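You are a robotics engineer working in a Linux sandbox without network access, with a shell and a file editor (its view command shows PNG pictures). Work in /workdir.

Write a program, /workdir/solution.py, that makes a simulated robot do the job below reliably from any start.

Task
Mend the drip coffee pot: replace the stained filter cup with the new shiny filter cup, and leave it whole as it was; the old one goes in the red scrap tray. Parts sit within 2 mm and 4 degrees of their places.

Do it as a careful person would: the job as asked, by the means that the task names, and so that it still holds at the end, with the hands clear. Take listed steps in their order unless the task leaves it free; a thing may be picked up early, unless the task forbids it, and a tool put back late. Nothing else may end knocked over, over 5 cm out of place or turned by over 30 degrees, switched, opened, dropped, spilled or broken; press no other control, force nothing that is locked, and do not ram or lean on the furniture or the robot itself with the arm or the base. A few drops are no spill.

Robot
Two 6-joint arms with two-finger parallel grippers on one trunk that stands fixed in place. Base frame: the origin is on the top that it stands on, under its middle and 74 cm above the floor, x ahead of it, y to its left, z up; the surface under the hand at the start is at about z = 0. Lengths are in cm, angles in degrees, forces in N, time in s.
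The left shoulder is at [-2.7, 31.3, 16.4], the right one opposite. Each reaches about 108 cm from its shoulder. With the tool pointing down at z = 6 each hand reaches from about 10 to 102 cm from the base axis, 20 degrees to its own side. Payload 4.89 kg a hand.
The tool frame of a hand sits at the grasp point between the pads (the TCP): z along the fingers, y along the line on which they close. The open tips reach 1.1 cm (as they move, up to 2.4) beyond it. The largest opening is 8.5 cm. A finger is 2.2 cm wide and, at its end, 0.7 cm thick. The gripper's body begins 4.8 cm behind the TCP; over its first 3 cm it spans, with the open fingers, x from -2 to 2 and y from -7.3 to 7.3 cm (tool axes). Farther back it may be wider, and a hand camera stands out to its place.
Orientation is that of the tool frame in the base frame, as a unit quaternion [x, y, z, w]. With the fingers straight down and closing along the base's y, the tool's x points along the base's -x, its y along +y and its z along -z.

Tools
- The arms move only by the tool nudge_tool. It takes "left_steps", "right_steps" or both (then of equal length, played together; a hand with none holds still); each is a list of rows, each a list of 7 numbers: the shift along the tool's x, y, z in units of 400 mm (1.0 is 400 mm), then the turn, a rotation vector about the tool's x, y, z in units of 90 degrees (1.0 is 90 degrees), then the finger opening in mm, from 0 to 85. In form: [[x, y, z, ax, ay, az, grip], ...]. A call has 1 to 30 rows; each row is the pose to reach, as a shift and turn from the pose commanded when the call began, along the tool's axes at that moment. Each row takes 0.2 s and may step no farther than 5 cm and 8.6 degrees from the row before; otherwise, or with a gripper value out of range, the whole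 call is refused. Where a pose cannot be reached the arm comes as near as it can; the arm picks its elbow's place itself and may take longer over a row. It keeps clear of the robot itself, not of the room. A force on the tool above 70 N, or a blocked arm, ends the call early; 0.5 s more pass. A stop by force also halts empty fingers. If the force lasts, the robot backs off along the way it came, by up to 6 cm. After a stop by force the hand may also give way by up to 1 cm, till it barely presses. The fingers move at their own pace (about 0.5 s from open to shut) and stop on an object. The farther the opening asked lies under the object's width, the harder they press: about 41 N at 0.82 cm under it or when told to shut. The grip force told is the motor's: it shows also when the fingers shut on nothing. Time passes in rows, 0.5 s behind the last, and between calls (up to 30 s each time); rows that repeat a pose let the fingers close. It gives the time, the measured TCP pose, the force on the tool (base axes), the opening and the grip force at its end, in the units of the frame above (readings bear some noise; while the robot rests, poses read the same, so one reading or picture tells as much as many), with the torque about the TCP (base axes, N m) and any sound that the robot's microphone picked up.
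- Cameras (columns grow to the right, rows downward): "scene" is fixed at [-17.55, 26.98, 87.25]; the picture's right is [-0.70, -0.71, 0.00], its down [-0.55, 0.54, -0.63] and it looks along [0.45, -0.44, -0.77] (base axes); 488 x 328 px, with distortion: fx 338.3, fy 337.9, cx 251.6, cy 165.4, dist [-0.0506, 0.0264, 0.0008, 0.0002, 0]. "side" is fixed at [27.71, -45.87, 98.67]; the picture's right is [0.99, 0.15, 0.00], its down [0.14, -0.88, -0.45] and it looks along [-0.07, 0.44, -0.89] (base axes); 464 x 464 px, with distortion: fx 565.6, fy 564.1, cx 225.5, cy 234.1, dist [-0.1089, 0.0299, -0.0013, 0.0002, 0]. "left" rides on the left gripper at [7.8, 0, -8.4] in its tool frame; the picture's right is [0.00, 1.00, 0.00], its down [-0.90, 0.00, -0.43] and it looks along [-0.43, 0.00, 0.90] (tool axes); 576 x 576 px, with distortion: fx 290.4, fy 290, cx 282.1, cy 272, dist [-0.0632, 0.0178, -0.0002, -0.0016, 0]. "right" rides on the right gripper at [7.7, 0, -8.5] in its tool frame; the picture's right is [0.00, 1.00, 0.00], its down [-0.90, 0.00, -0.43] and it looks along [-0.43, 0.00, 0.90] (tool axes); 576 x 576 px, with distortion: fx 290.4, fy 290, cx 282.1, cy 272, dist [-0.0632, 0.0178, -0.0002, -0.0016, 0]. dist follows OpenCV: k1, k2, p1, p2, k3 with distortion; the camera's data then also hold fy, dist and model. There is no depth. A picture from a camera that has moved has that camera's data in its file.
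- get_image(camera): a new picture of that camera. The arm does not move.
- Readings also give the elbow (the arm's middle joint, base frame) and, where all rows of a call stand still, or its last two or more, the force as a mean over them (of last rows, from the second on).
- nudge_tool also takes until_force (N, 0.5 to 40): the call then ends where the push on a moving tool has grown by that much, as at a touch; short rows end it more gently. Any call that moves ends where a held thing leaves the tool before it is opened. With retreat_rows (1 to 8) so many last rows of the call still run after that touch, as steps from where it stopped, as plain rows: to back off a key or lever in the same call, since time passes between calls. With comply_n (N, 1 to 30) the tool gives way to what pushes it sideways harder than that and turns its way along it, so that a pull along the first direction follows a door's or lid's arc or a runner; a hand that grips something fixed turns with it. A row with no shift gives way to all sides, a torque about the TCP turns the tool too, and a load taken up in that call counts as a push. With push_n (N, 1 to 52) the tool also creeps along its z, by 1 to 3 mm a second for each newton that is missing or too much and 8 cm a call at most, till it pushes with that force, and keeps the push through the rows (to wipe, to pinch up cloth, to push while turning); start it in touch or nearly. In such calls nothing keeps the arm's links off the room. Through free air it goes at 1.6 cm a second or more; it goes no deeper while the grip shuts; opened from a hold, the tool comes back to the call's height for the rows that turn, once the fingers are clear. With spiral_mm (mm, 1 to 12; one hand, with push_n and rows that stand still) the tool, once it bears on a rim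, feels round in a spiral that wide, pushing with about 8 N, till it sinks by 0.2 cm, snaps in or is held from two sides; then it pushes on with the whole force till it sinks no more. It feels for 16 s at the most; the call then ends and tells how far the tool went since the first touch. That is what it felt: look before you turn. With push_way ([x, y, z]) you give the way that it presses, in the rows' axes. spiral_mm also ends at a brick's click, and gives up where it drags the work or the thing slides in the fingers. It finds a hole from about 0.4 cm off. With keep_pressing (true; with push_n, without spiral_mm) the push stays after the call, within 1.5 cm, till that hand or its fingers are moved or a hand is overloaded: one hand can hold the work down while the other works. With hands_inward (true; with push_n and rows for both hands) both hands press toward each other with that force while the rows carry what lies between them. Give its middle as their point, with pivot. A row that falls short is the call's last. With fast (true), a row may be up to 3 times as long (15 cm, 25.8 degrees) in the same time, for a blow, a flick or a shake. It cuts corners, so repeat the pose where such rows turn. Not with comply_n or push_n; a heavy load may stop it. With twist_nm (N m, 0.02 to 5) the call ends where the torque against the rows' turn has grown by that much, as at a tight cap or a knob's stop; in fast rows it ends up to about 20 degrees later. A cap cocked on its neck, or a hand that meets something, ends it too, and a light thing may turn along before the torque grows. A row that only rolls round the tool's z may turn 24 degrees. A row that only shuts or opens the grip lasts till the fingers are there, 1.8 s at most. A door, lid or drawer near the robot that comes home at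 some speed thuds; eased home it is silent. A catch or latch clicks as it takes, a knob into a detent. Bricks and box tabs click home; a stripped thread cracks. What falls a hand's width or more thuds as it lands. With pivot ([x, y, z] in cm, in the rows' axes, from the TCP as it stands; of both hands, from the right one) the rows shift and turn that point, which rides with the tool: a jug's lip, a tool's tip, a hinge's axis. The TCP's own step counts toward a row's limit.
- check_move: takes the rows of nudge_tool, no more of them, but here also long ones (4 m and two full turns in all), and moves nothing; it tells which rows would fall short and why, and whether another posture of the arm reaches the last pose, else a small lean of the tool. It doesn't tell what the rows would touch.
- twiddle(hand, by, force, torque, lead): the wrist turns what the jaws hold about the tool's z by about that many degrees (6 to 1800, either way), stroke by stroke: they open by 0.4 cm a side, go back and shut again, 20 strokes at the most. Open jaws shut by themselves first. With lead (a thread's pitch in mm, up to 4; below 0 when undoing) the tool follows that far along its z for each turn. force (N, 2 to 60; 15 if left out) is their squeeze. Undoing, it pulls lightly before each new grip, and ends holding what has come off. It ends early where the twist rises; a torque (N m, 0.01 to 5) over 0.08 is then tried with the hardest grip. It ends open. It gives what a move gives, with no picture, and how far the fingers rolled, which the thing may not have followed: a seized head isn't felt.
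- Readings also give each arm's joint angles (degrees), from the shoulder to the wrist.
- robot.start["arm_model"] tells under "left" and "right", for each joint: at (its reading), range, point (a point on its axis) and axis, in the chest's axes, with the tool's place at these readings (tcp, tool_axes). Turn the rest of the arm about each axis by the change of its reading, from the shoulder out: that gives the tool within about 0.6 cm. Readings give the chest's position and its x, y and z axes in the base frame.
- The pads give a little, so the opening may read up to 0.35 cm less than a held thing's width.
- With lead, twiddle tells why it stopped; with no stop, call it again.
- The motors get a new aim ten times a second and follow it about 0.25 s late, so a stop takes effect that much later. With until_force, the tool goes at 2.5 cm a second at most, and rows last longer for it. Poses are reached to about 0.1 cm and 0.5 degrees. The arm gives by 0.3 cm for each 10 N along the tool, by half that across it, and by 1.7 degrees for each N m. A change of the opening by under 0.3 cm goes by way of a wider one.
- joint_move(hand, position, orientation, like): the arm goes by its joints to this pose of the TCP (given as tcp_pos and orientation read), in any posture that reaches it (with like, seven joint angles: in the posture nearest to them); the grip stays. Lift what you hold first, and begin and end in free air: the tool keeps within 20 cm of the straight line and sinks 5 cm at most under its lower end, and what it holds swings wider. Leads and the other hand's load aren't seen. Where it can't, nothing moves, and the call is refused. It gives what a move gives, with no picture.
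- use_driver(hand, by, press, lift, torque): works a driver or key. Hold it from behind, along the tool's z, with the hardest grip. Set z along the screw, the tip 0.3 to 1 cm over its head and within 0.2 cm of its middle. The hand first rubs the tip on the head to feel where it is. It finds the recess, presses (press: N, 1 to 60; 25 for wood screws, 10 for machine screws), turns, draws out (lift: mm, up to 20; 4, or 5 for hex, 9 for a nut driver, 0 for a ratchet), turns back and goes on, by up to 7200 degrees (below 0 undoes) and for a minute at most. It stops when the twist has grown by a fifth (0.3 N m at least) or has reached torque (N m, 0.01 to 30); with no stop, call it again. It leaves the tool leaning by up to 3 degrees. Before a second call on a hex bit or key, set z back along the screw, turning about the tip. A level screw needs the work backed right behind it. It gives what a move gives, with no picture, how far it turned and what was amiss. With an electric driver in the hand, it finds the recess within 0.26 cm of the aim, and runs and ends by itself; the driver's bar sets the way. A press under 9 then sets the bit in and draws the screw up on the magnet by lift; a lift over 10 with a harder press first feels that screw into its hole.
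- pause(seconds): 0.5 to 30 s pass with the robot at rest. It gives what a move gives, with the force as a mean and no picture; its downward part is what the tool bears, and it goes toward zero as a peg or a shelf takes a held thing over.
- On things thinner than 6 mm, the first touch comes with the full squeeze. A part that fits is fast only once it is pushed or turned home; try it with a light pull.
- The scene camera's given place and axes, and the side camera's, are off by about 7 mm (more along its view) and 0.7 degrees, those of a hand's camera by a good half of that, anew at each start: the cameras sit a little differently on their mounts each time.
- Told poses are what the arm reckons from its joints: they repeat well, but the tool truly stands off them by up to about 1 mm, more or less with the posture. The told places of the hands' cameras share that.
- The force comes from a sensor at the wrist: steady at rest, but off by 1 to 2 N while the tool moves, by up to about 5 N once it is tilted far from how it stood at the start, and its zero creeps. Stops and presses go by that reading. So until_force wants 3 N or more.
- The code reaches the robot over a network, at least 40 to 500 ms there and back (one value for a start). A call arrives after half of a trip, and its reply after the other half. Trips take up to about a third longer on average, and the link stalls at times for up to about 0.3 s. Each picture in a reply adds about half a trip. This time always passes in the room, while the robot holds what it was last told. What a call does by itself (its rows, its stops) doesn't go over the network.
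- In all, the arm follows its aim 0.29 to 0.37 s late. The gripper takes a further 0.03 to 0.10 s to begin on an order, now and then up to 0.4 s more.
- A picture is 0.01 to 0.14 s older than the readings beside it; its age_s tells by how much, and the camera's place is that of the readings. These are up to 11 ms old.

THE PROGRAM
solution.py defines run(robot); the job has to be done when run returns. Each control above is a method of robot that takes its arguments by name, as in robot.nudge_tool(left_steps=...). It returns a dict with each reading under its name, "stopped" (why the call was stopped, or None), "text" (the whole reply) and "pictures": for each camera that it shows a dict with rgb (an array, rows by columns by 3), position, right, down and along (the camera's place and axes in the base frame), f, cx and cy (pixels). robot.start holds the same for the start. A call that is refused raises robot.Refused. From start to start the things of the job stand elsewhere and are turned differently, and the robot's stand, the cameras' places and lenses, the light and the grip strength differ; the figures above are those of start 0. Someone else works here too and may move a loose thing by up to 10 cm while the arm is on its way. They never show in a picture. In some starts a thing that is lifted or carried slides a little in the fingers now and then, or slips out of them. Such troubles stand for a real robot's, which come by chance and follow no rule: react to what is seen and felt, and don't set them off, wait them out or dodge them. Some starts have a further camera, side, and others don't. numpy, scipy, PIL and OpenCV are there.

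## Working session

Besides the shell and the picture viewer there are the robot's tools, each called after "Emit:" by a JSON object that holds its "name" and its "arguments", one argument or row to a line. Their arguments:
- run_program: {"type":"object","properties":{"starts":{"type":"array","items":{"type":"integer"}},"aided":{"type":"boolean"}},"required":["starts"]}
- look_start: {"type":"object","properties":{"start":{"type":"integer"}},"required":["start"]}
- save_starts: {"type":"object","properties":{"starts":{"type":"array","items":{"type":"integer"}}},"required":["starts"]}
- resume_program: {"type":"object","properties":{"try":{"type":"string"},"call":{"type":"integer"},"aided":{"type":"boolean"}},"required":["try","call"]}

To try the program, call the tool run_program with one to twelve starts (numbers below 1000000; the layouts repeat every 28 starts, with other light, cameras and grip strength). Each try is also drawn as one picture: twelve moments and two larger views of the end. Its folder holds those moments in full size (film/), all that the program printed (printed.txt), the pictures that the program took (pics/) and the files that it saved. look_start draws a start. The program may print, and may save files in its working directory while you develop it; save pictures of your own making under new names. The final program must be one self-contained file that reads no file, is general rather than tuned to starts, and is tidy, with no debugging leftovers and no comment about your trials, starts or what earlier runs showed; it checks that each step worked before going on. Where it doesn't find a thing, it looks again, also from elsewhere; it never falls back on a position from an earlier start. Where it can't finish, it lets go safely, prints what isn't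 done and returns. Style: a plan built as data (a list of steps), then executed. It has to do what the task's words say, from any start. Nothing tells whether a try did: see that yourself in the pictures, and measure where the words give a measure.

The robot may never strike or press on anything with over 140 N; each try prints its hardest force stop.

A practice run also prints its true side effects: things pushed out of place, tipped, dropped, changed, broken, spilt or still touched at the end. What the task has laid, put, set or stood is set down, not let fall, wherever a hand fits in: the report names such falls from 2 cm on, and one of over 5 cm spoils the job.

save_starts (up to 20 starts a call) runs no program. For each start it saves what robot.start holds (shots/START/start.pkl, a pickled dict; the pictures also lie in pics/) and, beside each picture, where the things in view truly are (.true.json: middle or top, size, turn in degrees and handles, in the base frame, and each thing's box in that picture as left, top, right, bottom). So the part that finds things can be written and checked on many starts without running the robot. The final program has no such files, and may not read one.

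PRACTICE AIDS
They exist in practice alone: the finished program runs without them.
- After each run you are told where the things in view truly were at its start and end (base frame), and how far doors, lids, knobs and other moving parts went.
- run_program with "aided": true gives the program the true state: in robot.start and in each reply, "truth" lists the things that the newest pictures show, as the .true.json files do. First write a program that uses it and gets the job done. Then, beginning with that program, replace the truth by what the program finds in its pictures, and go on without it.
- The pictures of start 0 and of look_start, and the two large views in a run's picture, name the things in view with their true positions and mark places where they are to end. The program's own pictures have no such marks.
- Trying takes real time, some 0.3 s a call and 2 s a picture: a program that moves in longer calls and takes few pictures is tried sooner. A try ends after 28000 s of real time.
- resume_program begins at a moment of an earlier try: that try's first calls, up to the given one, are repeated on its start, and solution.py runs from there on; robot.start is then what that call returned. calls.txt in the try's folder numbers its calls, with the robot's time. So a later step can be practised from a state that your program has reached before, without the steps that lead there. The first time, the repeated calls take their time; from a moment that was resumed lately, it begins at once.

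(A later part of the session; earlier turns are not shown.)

```bash
cd /workdir; ls; cat build.sh; wc -l src/*; cat src/a_vision.py
```

```text
build.sh
dev
mont.py
pics
runs
shots
solution.py
src
src_v1
start0
summ.py
#!/bin/bash
cd /workdir; cat src/a_vision.py src/b_hand.py src/c_job.py > solution.py; cp solution.py dev/sol.py
[ "$1" = dev ] && cat src/z_hook.py >> solution.py
python -c "import ast;ast.parse(open('/workdir/solution.py').read())"; wc -l solution.py
  484 src/a_vision.py
  132 src/b_hand.py
  711 src/c_job.py
   25 src/x_drop.py
   35 src/x_tip.py
   66 src/z_hook.py
 1453 total
"""Mend a drip coffee pot: exchange its stained filter cup for the new one.

The pot carries, from the bottom up, a filter cup, a press disc, a spreader dish and a lid. All are
round, so each is found by matching the circular edges of its shape in the hand camera's pictures.
Lengths are in cm and angles in degrees; a part's "foot" is the middle of its underside.
"""
import math
from collections import namedtuple
from itertools import product

import cv2
import numpy as np
from scipy.optimize import least_squares
from scipy.spatial.transform import Rotation

# ---------------------------------------------------------------------------------------------
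# The things of the job
# ---------------------------------------------------------------------------------------------

UP = np.array([0.0, 0.0, 1.0])
UPRIGHT = Rotation.identity()

ALL_ROUND, NEAR_SIDE, FAR_SIDE = 0, 1, -1
Ring = namedtuple('Ring', 'radius height side', defaults=[ALL_ROUND])
Band = namedtuple('Band', 'radius bottom top')


def circles(radii, heights, density):
    """Points round some circles about the z axis, their outward directions and their circle's index."""
    counts = [int(density * (0.5 + radius / 6)) for radius in radii]
    angles = np.concatenate([(np.arange(count) + 0.5) * 2 * np.pi / count for count in counts])
    index = np.repeat(np.arange(len(counts)), counts)
    outward = np.stack([np.cos(angles), np.sin(angles), 0 * angles], -1)
    return np.array(radii)[index, None] * outward + np.array(heights)[index, None] * UP, outward, index


class Rings(list):
    """A part seen from above: the circular edges that show clearly."""

    def edges(self, eyes, density):
        """Edge points, their directions and whether each eye sees them, all in the part's frame."""
        radii, heights, sides = np.array(self, float).T
        points, outward, index = circles(radii, heights, density)
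        sight = eyes[:, None] - points
        facing = (sight * outward).sum(-1) / sight[..., 2]
        side = sides[index]
        seen = np.select([side == NEAR_SIDE, side == FAR_SIDE], [facing > -0.3, facing < 0.02], True)
        for ring in self:
            rise = ring.height - heights[index]
            across = apart(points + sight * (rise / sight[..., 2])[..., None], 0) - ring.radius
            seen &= (rise <= 0.01) | np.where(ring.radius >= radii[index], across < -0.2, across > 0.2)
        return np.broadcast_to(points, sight.shape), np.cross(UP, outward), seen


class Body(list):
    """A part seen from any side: cylinders round one axis."""

    def edges(self, eyes, density):
        """Edge points, their directions and whether each eye sees them, all in the part's frame."""
        tall = [band for band in self if band.top - band.bottom > 0.5]
        rims = [(band.radius, (band.bottom + band.top) / 2) for band in self if band not in tall]
        rims += [(band.radius, end) for band in tall if band.radius > 0.5 for end in (band.bottom, band.top)]
        on_rims, outward, _ = circles(*zip(*rims), density)
        radii, heights = np.array([(side * band.radius, height) for band in tall for side in (-1, 1)
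                                   for height in np.arange(band.bottom + 0.2, band.top, 12 / density)]).T
        sideways = np.cross(UP, eyes) / apart(eyes, 0)[:, None]
        on_flanks = sideways[:, None] * radii[:, None] + heights[:, None] * UP
        points = np.hstack([np.broadcast_to(on_rims, (len(eyes), *on_rims.shape)), on_flanks])
        directions = np.vstack([np.cross(UP, outward), np.tile(UP, (len(radii), 1))])

        (x, y, z), (dx, dy, dz) = np.moveaxis(points, -1, 0), np.moveaxis(eyes[:, None] - points, -1, 0)
        nearest = -(x * dx + y * dy) / (dx * dx + dy * dy + 1e-9)
        seen = np.ones(x.shape, bool)
        for band in self:
            ends = [np.maximum((end - z) / (dz + 1e-9), 0) for end in (band.bottom + 0.05, band.top - 0.05)]
            at = np.clip(nearest, np.minimum(*ends), np.maximum(*ends))
            seen &= (ends[0] == ends[1]) | (np.hypot(x + at * dx, y + at * dy) > band.radius - 0.05)
        return points, directions, seen

    def drop(self, turn):
        """How far the part reaches below its foot when it is turned so."""
        upward = turn.apply(UP)[2]
        return max(band.radius * math.sqrt(max(0, 1 - upward ** 2)) - end * upward
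                   for band in self for end in (band.bottom, band.top))


Part = namedtuple('Part', [
    'rings', 'body', 'radius', 'height',
    'seat',     # height of its foot over the pot's foot when it is in place
    'play',     # how far it can sit from the pot's axis
    'grip',     # height of the grasp point over its foot
    'width',    # finger opening when it is held
    'opening',  # finger opening on the way to and from it
    'rests',    # tilts at which it can lie when it has tipped over
    'waist',    # height over its foot at which it is gripped across when it has tipped over
], defaults=[0, 0, None, None, None, (), None])

CUP = Part(Rings([Ring(3.005, 6.8), Ring(2.685, 6.8), Ring(2.675, 0.43), Ring(3.81, 1.82)]),
           Body([Band(3.1, 0, 1.55), Band(3.8, 1.55, 1.82), Band(3.0, 1.82, 6.8)]),
           radius=3.8, height=6.8, seat=5.2, play=0.08,
           grip=4.5, width=6.0, opening=8.5, rests=(99, 180), waist=4.3)
PARTS = {
    'pot': Part(Rings([Ring(3.52, 6.85), Ring(3.275, 6.65)]), Body([Band(4.3, 0, 6.8)]),
                radius=4.3, height=6.8),
    'stained cup': CUP,
    'new cup': CUP,
    'disc': Part(Rings([Ring(2.63, 0.29), Ring(0.69, 4.8, FAR_SIDE)]),
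                 Body([Band(2.63, 0, 0.3), Band(0.22, 0.3, 3.7), Band(0.69, 3.7, 5.0)]),
                 radius=2.6, height=5.0, seat=5.6, play=0.15,
                 grip=5.5, width=1.4, opening=2.3, rests=(113,), waist=0.15),
    'dish': Part(Rings([Ring(3.105, 1.4), Ring(2.42, 1.4), Ring(0.637, 2.54, FAR_SIDE)]),
                 Body([Band(2.6, 0, 1.15), Band(3.1, 1.15, 1.4), Band(0.64, 1.6, 2.6)]),
                 radius=3.1, height=2.6, seat=10.8, play=0.15,
                 grip=3.3, width=1.28, opening=2.5, rests=(154,), waist=1.3),
    'lid': Part(Rings([Ring(3.5, 0.33, NEAR_SIDE), Ring(0.88, 4.36, FAR_SIDE)]),
                Body([Band(3.45, 0, 1.35), Band(0.9, 3.15, 4.5)]),
                radius=3.5, height=4.5, seat=11.4, play=0.25,
                grip=5.3, width=1.8, opening=2.8, rests=(130,), waist=0.7),
}
SPOUT_REACH = 7.7
BOARD_SIZE, BOARD_TOP = np.array([33.0, 16.0]), 0.8
TRAY_SIZE, TRAY_FLOOR, TRAY_RIM = np.array([12.5, 12.5]), 0.4, 2.8


def heading(angle):
    return np.array([math.cos(math.radians(angle)), math.sin(math.radians(angle)), 0.0])


def bearing_of(direction):
    return math.degrees(math.atan2(direction[1], direction[0]))


def at_height(point, z):
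    return np.array([point[0], point[1], z], float)


def apart(a, b):
    """Horizontal distance."""
    return np.linalg.norm((np.asarray(a) - b)[..., :2], axis=-1)


def limited(shift, length):
    """The horizontal part of a shift, cut to at most this length."""
    shift = at_height(shift, 0)
    return shift * min(1.0, length / max(np.linalg.norm(shift), 1e-9))


class Rectangle(namedtuple('Rectangle', 'centre yaw size')):
    """The board or the tray; its centre lies on the face that things stand on."""

    def axes(self):
        return np.array([heading(self.yaw), heading(self.yaw + 90)])

    def point(self, along, across):
        return self.centre + np.array([along, across]) @ self.axes()

    def depth(self, points):
        """How far points lie inside the outline; negative outside."""
        return (self.size / 2 - np.abs((points - self.centre) @ self.axes().T)).min(-1)


# ---------------------------------------------------------------------------------------------
# Pictures
# ---------------------------------------------------------------------------------------------

class View:
    """A picture, its camera's model and the pose of the hand that took it."""

    def __init__(self, picture, mount=np.zeros(6), hand=None):
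        self.picture = picture
        self.rgb = np.ascontiguousarray(picture['rgb'])
        self.matrix = np.array([[picture['f'], 0, picture['cx']],
                                [0, picture.get('fy', picture['f']), picture['cy']], [0, 0, 1.0]])
        self.dist = np.array(picture.get('dist', [0] * 5), float)
        self.hand = hand    # (position, rotation, opening)
        self.covers = []    # (centre, radius) of level discs that hide what lies behind them
        self.remount(mount)
        self.tone = cv2.GaussianBlur(np.sqrt(self.rgb.astype(np.float32) + 8), (0, 0), 0.7)
        self.edges = edge_field(self.tone)
        self.erased = np.zeros(self.rgb.shape[:2], np.float32)

    def remount(self, mount):
        """Correct the camera's told place by a shift and a turn in its own axes."""
        told = np.array([self.picture[key] for key in ('right', 'down', 'along')], float).T
        self.axes = told @ Rotation.from_rotvec(mount[3:], degrees=True).as_matrix()
        self.eye = np.array(self.picture['position'], float) + told @ mount[:3]

    def project(self, points):
        local = (points - self.eye) @ self.axes
        depth = np.maximum(local[..., 2], 1e-3)
        x, y = local[..., 0] / depth, local[..., 1] / depth
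        r2 = np.minimum(x * x + y * y, 4.0)
        k1, k2, p1, p2, k3 = self.dist
        scale = 1 + r2 * (k1 + r2 * (k2 + r2 * k3))
        u = x * scale + 2 * p1 * x * y + p2 * (r2 + 2 * x * x)
        v = y * scale + p1 * (r2 + 2 * y * y) + 2 * p2 * x * y
        return np.stack([u, v], -1) * np.diag(self.matrix)[:2] + self.matrix[:2, 2]

    def in_frame(self, pixels, margin):
        size = np.array(self.rgb.shape[1::-1])
        return ((pixels > margin) & (pixels < size - 1 - margin)).all(-1)

    def unhidden(self, points):
        """Which points are hidden neither by the fingers nor by one of the covers."""
        clear = np.ones(points.shape[:-1], bool)
        if self.hand is not None:
            position, rotation, opening = self.hand
            local = (points - position) @ rotation.as_matrix()
            sight = (self.eye - position) @ rotation.as_matrix() - local
            for face in (1.25, -1.25):
                cross = local + sight * ((face - local[..., 0]) / sight[..., 0])[..., None]
                between = (np.abs(cross[..., 1]) < opening / 2 - 0.15) & (cross[..., 2] > -3.5)
                clear &= (local[..., 0] > face) | (cross[..., 2] > 2.55) | between
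        for centre, radius in self.covers:
            share = (centre[2] - points[..., 2]) / (self.eye[2] - points[..., 2])
            cross = points + (self.eye - points) * share[..., None]
            clear &= (share <= 0) | (apart(cross, centre) > radius + 0.2)
        return clear

    def silhouette(self, part, foot):
        """The pixels that an upright part takes up."""
        mask = np.zeros(self.rgb.shape[:2], np.uint8)
        for band in part.body:
            rims, _, _ = circles([band.radius + 0.3] * 2, [band.bottom, band.top + 0.2], 32)
            pixels = np.clip(self.project(foot + rims), -999, 9999).astype(np.int32)
            cv2.fillConvexPoly(mask, cv2.convexHull(pixels), 1)
        return mask > 0

    def erase(self, part, foot):
        """Wipe out the edges of an upright part that is accounted for."""
        mask = self.silhouette(part, foot)
        self.edges[mask], self.erased[mask] = 0, 1

    def keep_changes(self, earlier):
        """Wipe out the edges of the background, as an earlier view from the same place shows it."""
        floor = grid(at_height(self.eye, BOARD_TOP), 15, 15)[::2, ::2].reshape(-1, 3)
        warp = cv2.getPerspectiveTransform(*(view.project(floor).astype(np.float32) for view in (earlier, self)))
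        then, unknown = (cv2.warpPerspective(image, warp, self.rgb.shape[1::-1], borderMode=cv2.BORDER_REPLICATE)
                         for image in (earlier.tone, earlier.erased))
        now, then = (cv2.GaussianBlur(tone, (0, 0), 1.2) for tone in (self.tone, then))
        then *= np.median(now / then, axis=(0, 1))
        near, wide = np.ones((3, 3), np.uint8), np.ones((7, 7), np.uint8)
        change = np.maximum(now - cv2.dilate(then, near), cv2.erode(then, near) - now).max(-1)
        changed = cv2.morphologyEx(np.uint8((change > 0.35) | (unknown > 0)), cv2.MORPH_OPEN, near)
        self.edges[cv2.dilate(changed, wide) == 0] = 0


def edge_field(tone):
    """Edge direction per pixel as (cos, sin) of the doubled angle, fading to 0 where there is none."""
    smooth = cv2.GaussianBlur(tone, (0, 0), 0.7)
    gx = cv2.Sobel(smooth, cv2.CV_32F, 1, 0, scale=1 / 8)
    gy = cv2.Sobel(smooth, cv2.CV_32F, 0, 1, scale=1 / 8)
    energy = (gx * gx + gy * gy).mean(2) + 0.12 ** 2
    return np.dstack([(gx * gx - gy * gy).mean(2), (2 * gx * gy).mean(2)]) / energy[..., None]


def sample(image, pixels):
    pixels = np.clip(pixels, -9, 9999).astype(np.float32)
    return cv2.remap(image, pixels[..., 0], pixels[..., 1], cv2.INTER_LINEAR)


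def grid(centre, half, step):
    """A level square of points; x grows with the column and y with the row."""
    span = np.arange(-round(half / step), round(half / step) + 1) * step
    x, y = np.meshgrid(span, span)
    return centre + np.dstack([x, y, 0 * x])


# ---------------------------------------------------------------------------------------------
# Finding the tray and the board
# ---------------------------------------------------------------------------------------------

def is_red(colours):
    r, g, b = np.moveaxis(colours.astype(float), -1, 0)
    return (r > 1.55 * g) & (r > 1.4 * b) & (r > 50) & (g - b < 0.25 * (r - g) + 5)


def find_tray(view, near, half):
    """The largest red patch of about the tray's size, and the share of the tray that it fills."""
    step = 0.3
    points = grid(at_height(near, TRAY_RIM / 2), half, step)
    red = is_red(sample(view.rgb, view.project(points))).astype(np.uint8)
    red = cv2.morphologyEx(red, cv2.MORPH_CLOSE, np.ones((3, 3), np.uint8))
    best, best_share = None, 0.0
    for contour in cv2.findContours(red, cv2.RETR_EXTERNAL, cv2.CHAIN_APPROX_SIMPLE)[0]:
        (column, row), sides, yaw = cv2.minAreaRect(contour)
        share = cv2.contourArea(cv2.convexHull(contour)) * step ** 2 / TRAY_SIZE.prod()
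        if share > best_share and max(sides) * step < 1.5 * TRAY_SIZE.max():
            centre = points[0, 0] + step * np.array([column, row, 0])
            best, best_share = Rectangle(at_height(centre, TRAY_FLOOR), yaw, TRAY_SIZE), share
    return best, best_share


def find_board(view, near, half):
    """The board's outline as it best fits the picture's edges, and the share of it that shows."""
    step = 0.3
    points = grid(at_height(near, BOARD_TOP), half + BOARD_SIZE[0] / 2, step)
    pixels = view.project(points)
    edges = edge_field(sample(view.tone, pixels)) * view.in_frame(pixels, 8)[..., None]
    edges = edges.astype(np.float32)
    offsets = grid(np.zeros(3), np.linalg.norm(BOARD_SIZE) / 2 + 1, step)
    best, best_score = None, -1.0
    for yaw in np.arange(0, 180, 1.5):
        board = Rectangle(np.zeros(3), yaw, BOARD_SIZE)
        inside = BOARD_SIZE / 2 - np.abs(offsets @ board.axes().T)
        line = np.exp(-0.5 * (inside.min(-1) / 0.3) ** 2)
        kernel = (line * np.sign(inside[..., 1] - inside[..., 0]) / line.sum()).astype(np.float32)
        along = edges @ heading(2 * yaw)[:2].astype(np.float32)
        scores = cv2.filter2D(along, -1, kernel, borderType=cv2.BORDER_CONSTANT)
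        if scores.max() > best_score:
            centre = points.reshape(-1, 3)[scores.argmax()]
            best, best_score = Rectangle(centre, yaw, BOARD_SIZE), float(scores.max())
    return best, best_score


# ---------------------------------------------------------------------------------------------
# Finding round parts
# ---------------------------------------------------------------------------------------------

Edges = namedtuple('Edges', 'points pixels normals weights')


def outline(view, shape, feet, turn, density):
    """For each foot: the shape's edge points in its own frame, their pixels, normals and visibility."""
    axes = turn.as_matrix()
    points, directions, seen = shape.edges((view.eye - feet) @ axes, density)
    placed = feet[:, None] + points @ axes.T
    pixels = view.project(placed)
    tangents = view.project(placed + 0.01 * directions @ axes.T) - pixels
    normals = np.stack([tangents[..., 1], -tangents[..., 0]], -1)
    normals /= np.linalg.norm(normals, axis=-1, keepdims=True) + 1e-9
    return points, pixels, normals, seen & view.unhidden(placed)


def match(views, shape, feet, turn=UPRIGHT, rough=False):
    """For each foot, how well the pictures' edges run along the part's outline (at most 1)."""
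    fields = [cv2.GaussianBlur(view.edges, (0, 0), 1.8) if rough else view.edges for view in views]
    density, scores = 12 if rough else 32, []
    for first in range(0, len(feet), 500):
        total = count = 0
        for view, field in zip(views, fields):
            _, pixels, normals, seen = outline(view, shape, feet[first:first + 500], turn, density)
            edges = sample(field, pixels)
            nx, ny = normals[..., 0], normals[..., 1]
            agreement = edges[..., 0] * (nx * nx - ny * ny) + edges[..., 1] * 2 * nx * ny
            total += (agreement * seen).sum(-1)
            count += ((1 - 0.6 * sample(view.erased, pixels)) * seen).sum(-1)
        scores.append(total / np.maximum(count, 0.4 * density * len(views)))
    return np.concatenate(scores)


def search(view, rings, near, half, allowed=None):
    """The best foot of an upright part within a square round a place, and its score."""
    step = 0.004 * max(view.eye[2] - near[2], 20)
    feet = grid(near, half, step).reshape(-1, 3)
    if allowed is not None:
        feet = feet[allowed(feet)]
    if not len(feet):
        return near, 0.0
    scores = match([view], rings, feet)
    return feet[scores.argmax()], float(scores.max())


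def trace(view, rings, foot, turn, reach):
    """The picture's edge points that lie within reach (pixels) of the part's outline."""
    points, pixels, normals, seen = (rows[0] for rows in outline(view, rings, foot[None], turn, 96))
    seen &= view.in_frame(pixels, reach + 3)
    points, pixels, normals = points[seen], pixels[seen], normals[seen]
    if not len(points):
        return Edges(points, pixels, normals, np.zeros(0))
    offsets = np.arange(-reach - 1, reach + 1.01, 0.25)
    lines = pixels[:, None] + offsets[:, None] * normals[:, None]
    tangents = np.stack([-normals[:, 1], normals[:, 0]], -1)[:, None]
    profile = np.mean([sample(view.tone, lines + k * tangents) for k in (-1, 0, 1)], axis=0) ** 2
    slope = np.sqrt(((profile[:, 4:] - profile[:, :-4]) ** 2).mean(-1))
    before, here, after = slope[:, :-2], slope[:, 1:-1], slope[:, 2:]
    contrast = here ** 2 / (4 * profile[:, 3:-3].mean(-1))
    strength = (here >= before) * (here > after) * contrast / (contrast + 0.2 ** 2)
    offsets = offsets[3:-3]
    best = np.arange(len(points)), (strength * np.exp(-(offsets / reach) ** 2)).argmax(1)
    bend = np.minimum(before[best] - 2 * here[best] + after[best], -1e-6)
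    shift = offsets[best[1]] + 0.25 * np.clip(0.5 * (before[best] - after[best]) / bend, -1, 1)
    return Edges(points, pixels + shift[:, None] * normals, normals, strength[best])


def misfit(view, edges, foot, turn=UPRIGHT):
    """Weighted distances (pixels) of traced edges from the outline of a part in this pose."""
    pixels = view.project(foot + edges.points @ turn.as_matrix().T)
    return np.sqrt(edges.weights) * ((pixels - edges.pixels) * edges.normals).sum(-1)


def softened(residuals):
    """Residuals scaled so that stray edges count little."""
    return np.sign(residuals) * 0.5 * np.sqrt(np.log1p((residuals / 0.5) ** 2))


def fit(views, rings, foot, turn=UPRIGHT, free_height=False, free_tilt=False):
    """Refine a part's foot and turn so that its outline lies on the edges in all the views."""
    give = np.array([9, 9, 1 if free_height else 0.01] + [20 if free_tilt else 0.01] * 2)

    def pose(change):
        return foot + change[:3], turn * Rotation.from_rotvec([*change[3:], 0], degrees=True)

    def residuals(change, traces):
        distances = [misfit(view, edges, *pose(change)) for view, edges in zip(views, traces)]
        return np.r_[softened(np.concatenate(distances)), change / give]

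    change = np.zeros(5)
    for reach in (3.5, 2.5, 2.0):
        traces = [trace(view, rings, *pose(change), reach) for view in views]
        change = least_squares(residuals, change, x_scale=[0.1, 0.1, 0.1, 1, 1], max_nfev=15,
                               args=(traces,)).x
    return pose(change)


def tilt_of(turn):
    return math.degrees(math.acos(np.clip(turn.apply(UP)[2], -1, 1)))


def tilted(tilt, bearing):
    """The turn that tips the vertical over toward a bearing."""
    return Rotation.from_rotvec(tilt * heading(bearing + 90), degrees=True)


def busiest(views, points, count):
    """So many of the points, at most, round which the pictures show most edges."""
    busy = 0
    for view in views:
        strong = (np.linalg.norm(view.edges, axis=-1) > 0.5).astype(np.float32)
        busy += np.sqrt(sample(cv2.GaussianBlur(strong, (0, 0), 10), view.project(points[:, None]))[:, 0])
    best = np.argsort(-busy)[:count]
    return points[best[busy[best] >= busy.max() / 4]]


def best_poses(views, shape, options, askew, count=6):
    """The best few of many poses, refined, as (score, foot, turn).

    options: (turn, feet) pairs; their height and tilt are refined too if they are askew.
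    """
    rough = []
    for turn, feet in options:
        scores = match(views, shape, feet, turn, rough=True)
        rough += [(scores[index], feet[index], turn) for index in np.argsort(-scores)[:10]]
    rough.sort(key=lambda pose: -pose[0])
    picked = []
    for _, foot, turn in rough:
        if len(picked) < count and all(np.linalg.norm(foot - other) > 1.0 for other, _ in picked):
            picked.append((foot, turn))
    poses = []
    for foot, turn in picked:
        feet = grid(foot, 0.75, 0.15).reshape(-1, 3)
        foot = feet[match(views, shape, feet, turn).argmax()]
        foot, turn = fit(views, shape, foot, turn, free_height=askew, free_tilt=askew)
        poses.append((float(match(views, shape, foot[None], turn)[0]), foot, turn))
    return poses


def solve_mount(sightings):
    """The hand camera's mount correction under which all sightings of each part agree.

    sightings: for each part (rings, [(view, foot as seen in that view), ...]).
    Gives the correction and each part's foot.
    """
    traces = [[(view, trace(view, rings, foot, UPRIGHT, 2.0)) for view, foot in seen]
              for rings, seen in sightings]
    guess = np.array([np.mean([foot for _, foot in seen], axis=0) for _, seen in sightings])

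    def residuals(unknowns, weigh):
        mount, shifts = unknowns[:6], unknowns[6:].reshape(-1, 3)
        terms = [mount / 0.4, shifts[:, 2] / 0.03]
        for foot, part_traces in zip(guess + shifts, traces):
            for view, edges in part_traces:
                view.remount(mount)
                terms.append(0.4 * weigh(misfit(view, edges, foot)))
        return np.concatenate(terms)

    unknowns = np.zeros(6 + guess.size)
    for weigh in (lambda distances: distances / 2, softened):
        unknowns = least_squares(residuals, unknowns, args=(weigh,)).x
    for part_traces in traces:
        for view, _ in part_traces:
            view.remount(unknowns[:6])
    return unknowns[:6], guess + unknowns[6:].reshape(-1, 3)
```

```bash
cd /workdir; cat src/b_hand.py
```

```text
# ---------------------------------------------------------------------------------------------
# A hand and its camera
# ---------------------------------------------------------------------------------------------

FINGER_REACH = 2.4      # how far the fingertips can stand out beyond the grasp point
FULLY_OPEN = 8.5
TOUCH_FORCE = 4


class Setback(Exception):
    """A move or a check didn't work out; another attempt may, once the stray part is found again."""

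    def __init__(self, reason, stray=None):
        super().__init__(reason)
        self.stray = stray


class Slip(Setback):
    """The held part has left the fingers."""


def pointing_down(yaw):
    return Rotation.from_euler('z', yaw, degrees=True) * Rotation.from_quat([0, 1, 0, 0])


def hand_shape(opening):
    """Fingers, their links, camera, body and wrist as spheres (x, y, z, radius) in the tool frame."""
    half = opening / 2
    finger = [(half + 0.4, 1.3, 0.7), (half + 0.4, -0.5, 0.7), (half + 1.6, -3.3, 1.3), (5.5, -6.6, 1.8)]
    fingers = [(x, side * y, z, radius) for side in (-1, 1) for x in (-0.6, 0.6) for y, z, radius in finger]
    return np.array(fingers + [(7.8, 0, -8.5, 3.0), (0, 0, -11, 4.2), (0, 0, -18, 4.5), (0, 0, -30, 13.0)])


class Hand:
    """Moves one gripper in the base frame and takes its camera's pictures."""

    def __init__(self, robot, side):
        self.robot, self.side = robot, side
        self.readings = robot.start
        self.asked_opening = FULLY_OPEN
        self.mount = np.zeros(6)
        self.load = None    # name of the part in the fingers
        chest = np.array(robot.start['chest axes'], float)
        first_joint = robot.start['arm_model'][side]['point'][0]
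        self.base = at_height(robot.start['chest position'] + first_joint @ chest, 0)

    @property
    def position(self):
        return np.array(self.readings[self.side + '_tcp_pos'], float)

    @property
    def rotation(self):
        return Rotation.from_quat(self.readings[self.side + '_orientation'])

    @property
    def opening(self):
        return self.readings[self.side + '_opening']

    @property
    def yaw(self):
        return bearing_of(self.rotation.apply([-1, 0, 0]))

    def look(self):
        picture = self.robot.get_image(camera=self.side)['pictures'][self.side]
        return View(picture, self.mount, (self.position, self.rotation, self.opening))

    def steps(self, poses):
        """(position, rotation) poses as this hand's rows of a call."""
        back = self.rotation.inv()
        return {self.side + '_steps': [[*(back.apply(position - self.position) / 40).tolist(),
                                        *((back * rotation).as_rotvec(degrees=True) / 90).tolist(),
                                        10 * self.asked_opening] for position, rotation in poses]}

    def can_follow(self, waypoints):
        try:
            return 'every row is in reach' in self.robot.check_move(**self.steps(waypoints))['text']
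        except self.robot.Refused:
            return False

    def play(self, poses, **options):
        """Go through poses, one to a row; gives why the arm stopped, if it did."""
        for first in range(0, len(poses), 30):
            if first and np.linalg.norm(self.position - poses[first - 1][0]) > 0.8:
                break
            self.readings = self.robot.nudge_tool(**self.steps(poses[first:first + 30]), **options)
            stopped = self.readings['stopped']
            if self.load and (self.opening < PARTS[self.load].width / 2 or 'left the tool' in str(stopped)):
                lost, self.load = self.load, None
                raise Slip(f'the {lost} slipped out of the fingers', lost)
            if stopped:
                return stopped
        return None

    def follow(self, waypoints, pace=4.0, opening=None, feel=False, exact=True):
        """Go through (position, rotation) waypoints at pace cm a row; True if a touch ended it."""
        if opening is not None:
            self.asked_opening = opening
        poses = [(self.position, self.rotation)]
        for goal, goal_rotation in waypoints:
            position, rotation = poses[-1]
            turn = (rotation.inv() * goal_rotation).as_rotvec(degrees=True)
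            count = math.ceil(max(np.linalg.norm(goal - position) / pace, np.linalg.norm(turn) / 7, 0.1))
            poses += [(position + share * (goal - position),
                       rotation * Rotation.from_rotvec(share * turn, degrees=True))
                      for share in np.arange(1, count + 1) / count]
        stopped = self.play(poses[1:] + poses[-1:], **({'until_force': TOUCH_FORCE} if feel else {}))
        if stopped and feel and 'as was asked' in stopped:
            return True
        if stopped:
            raise Setback(f'the arm was stopped: {stopped}')
        if exact and np.linalg.norm(self.position - waypoints[-1][0]) > 0.5:
            raise Setback('the arm fell short of its goal')
        return False

    def go(self, position, yaw, **manner):
        return self.follow([(position, pointing_down(yaw))], **manner)

    def rise(self, z, **manner):
        """Go straight up to this height, unless the hand is there already."""
        if self.position[2] < z - 0.1:
            self.follow([(at_height(self.position, z), self.rotation)], **manner)

    def set_opening(self, opening):
        self.asked_opening = opening
        self.play([(self.position, self.rotation)] * 3)

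    def shake(self):
        """A few short, quick strokes up and down."""
        low, high = (self.position, self.rotation), (self.position + 0.8 * UP, self.rotation)
        self.play([high, low] * 3, fast=True)
```

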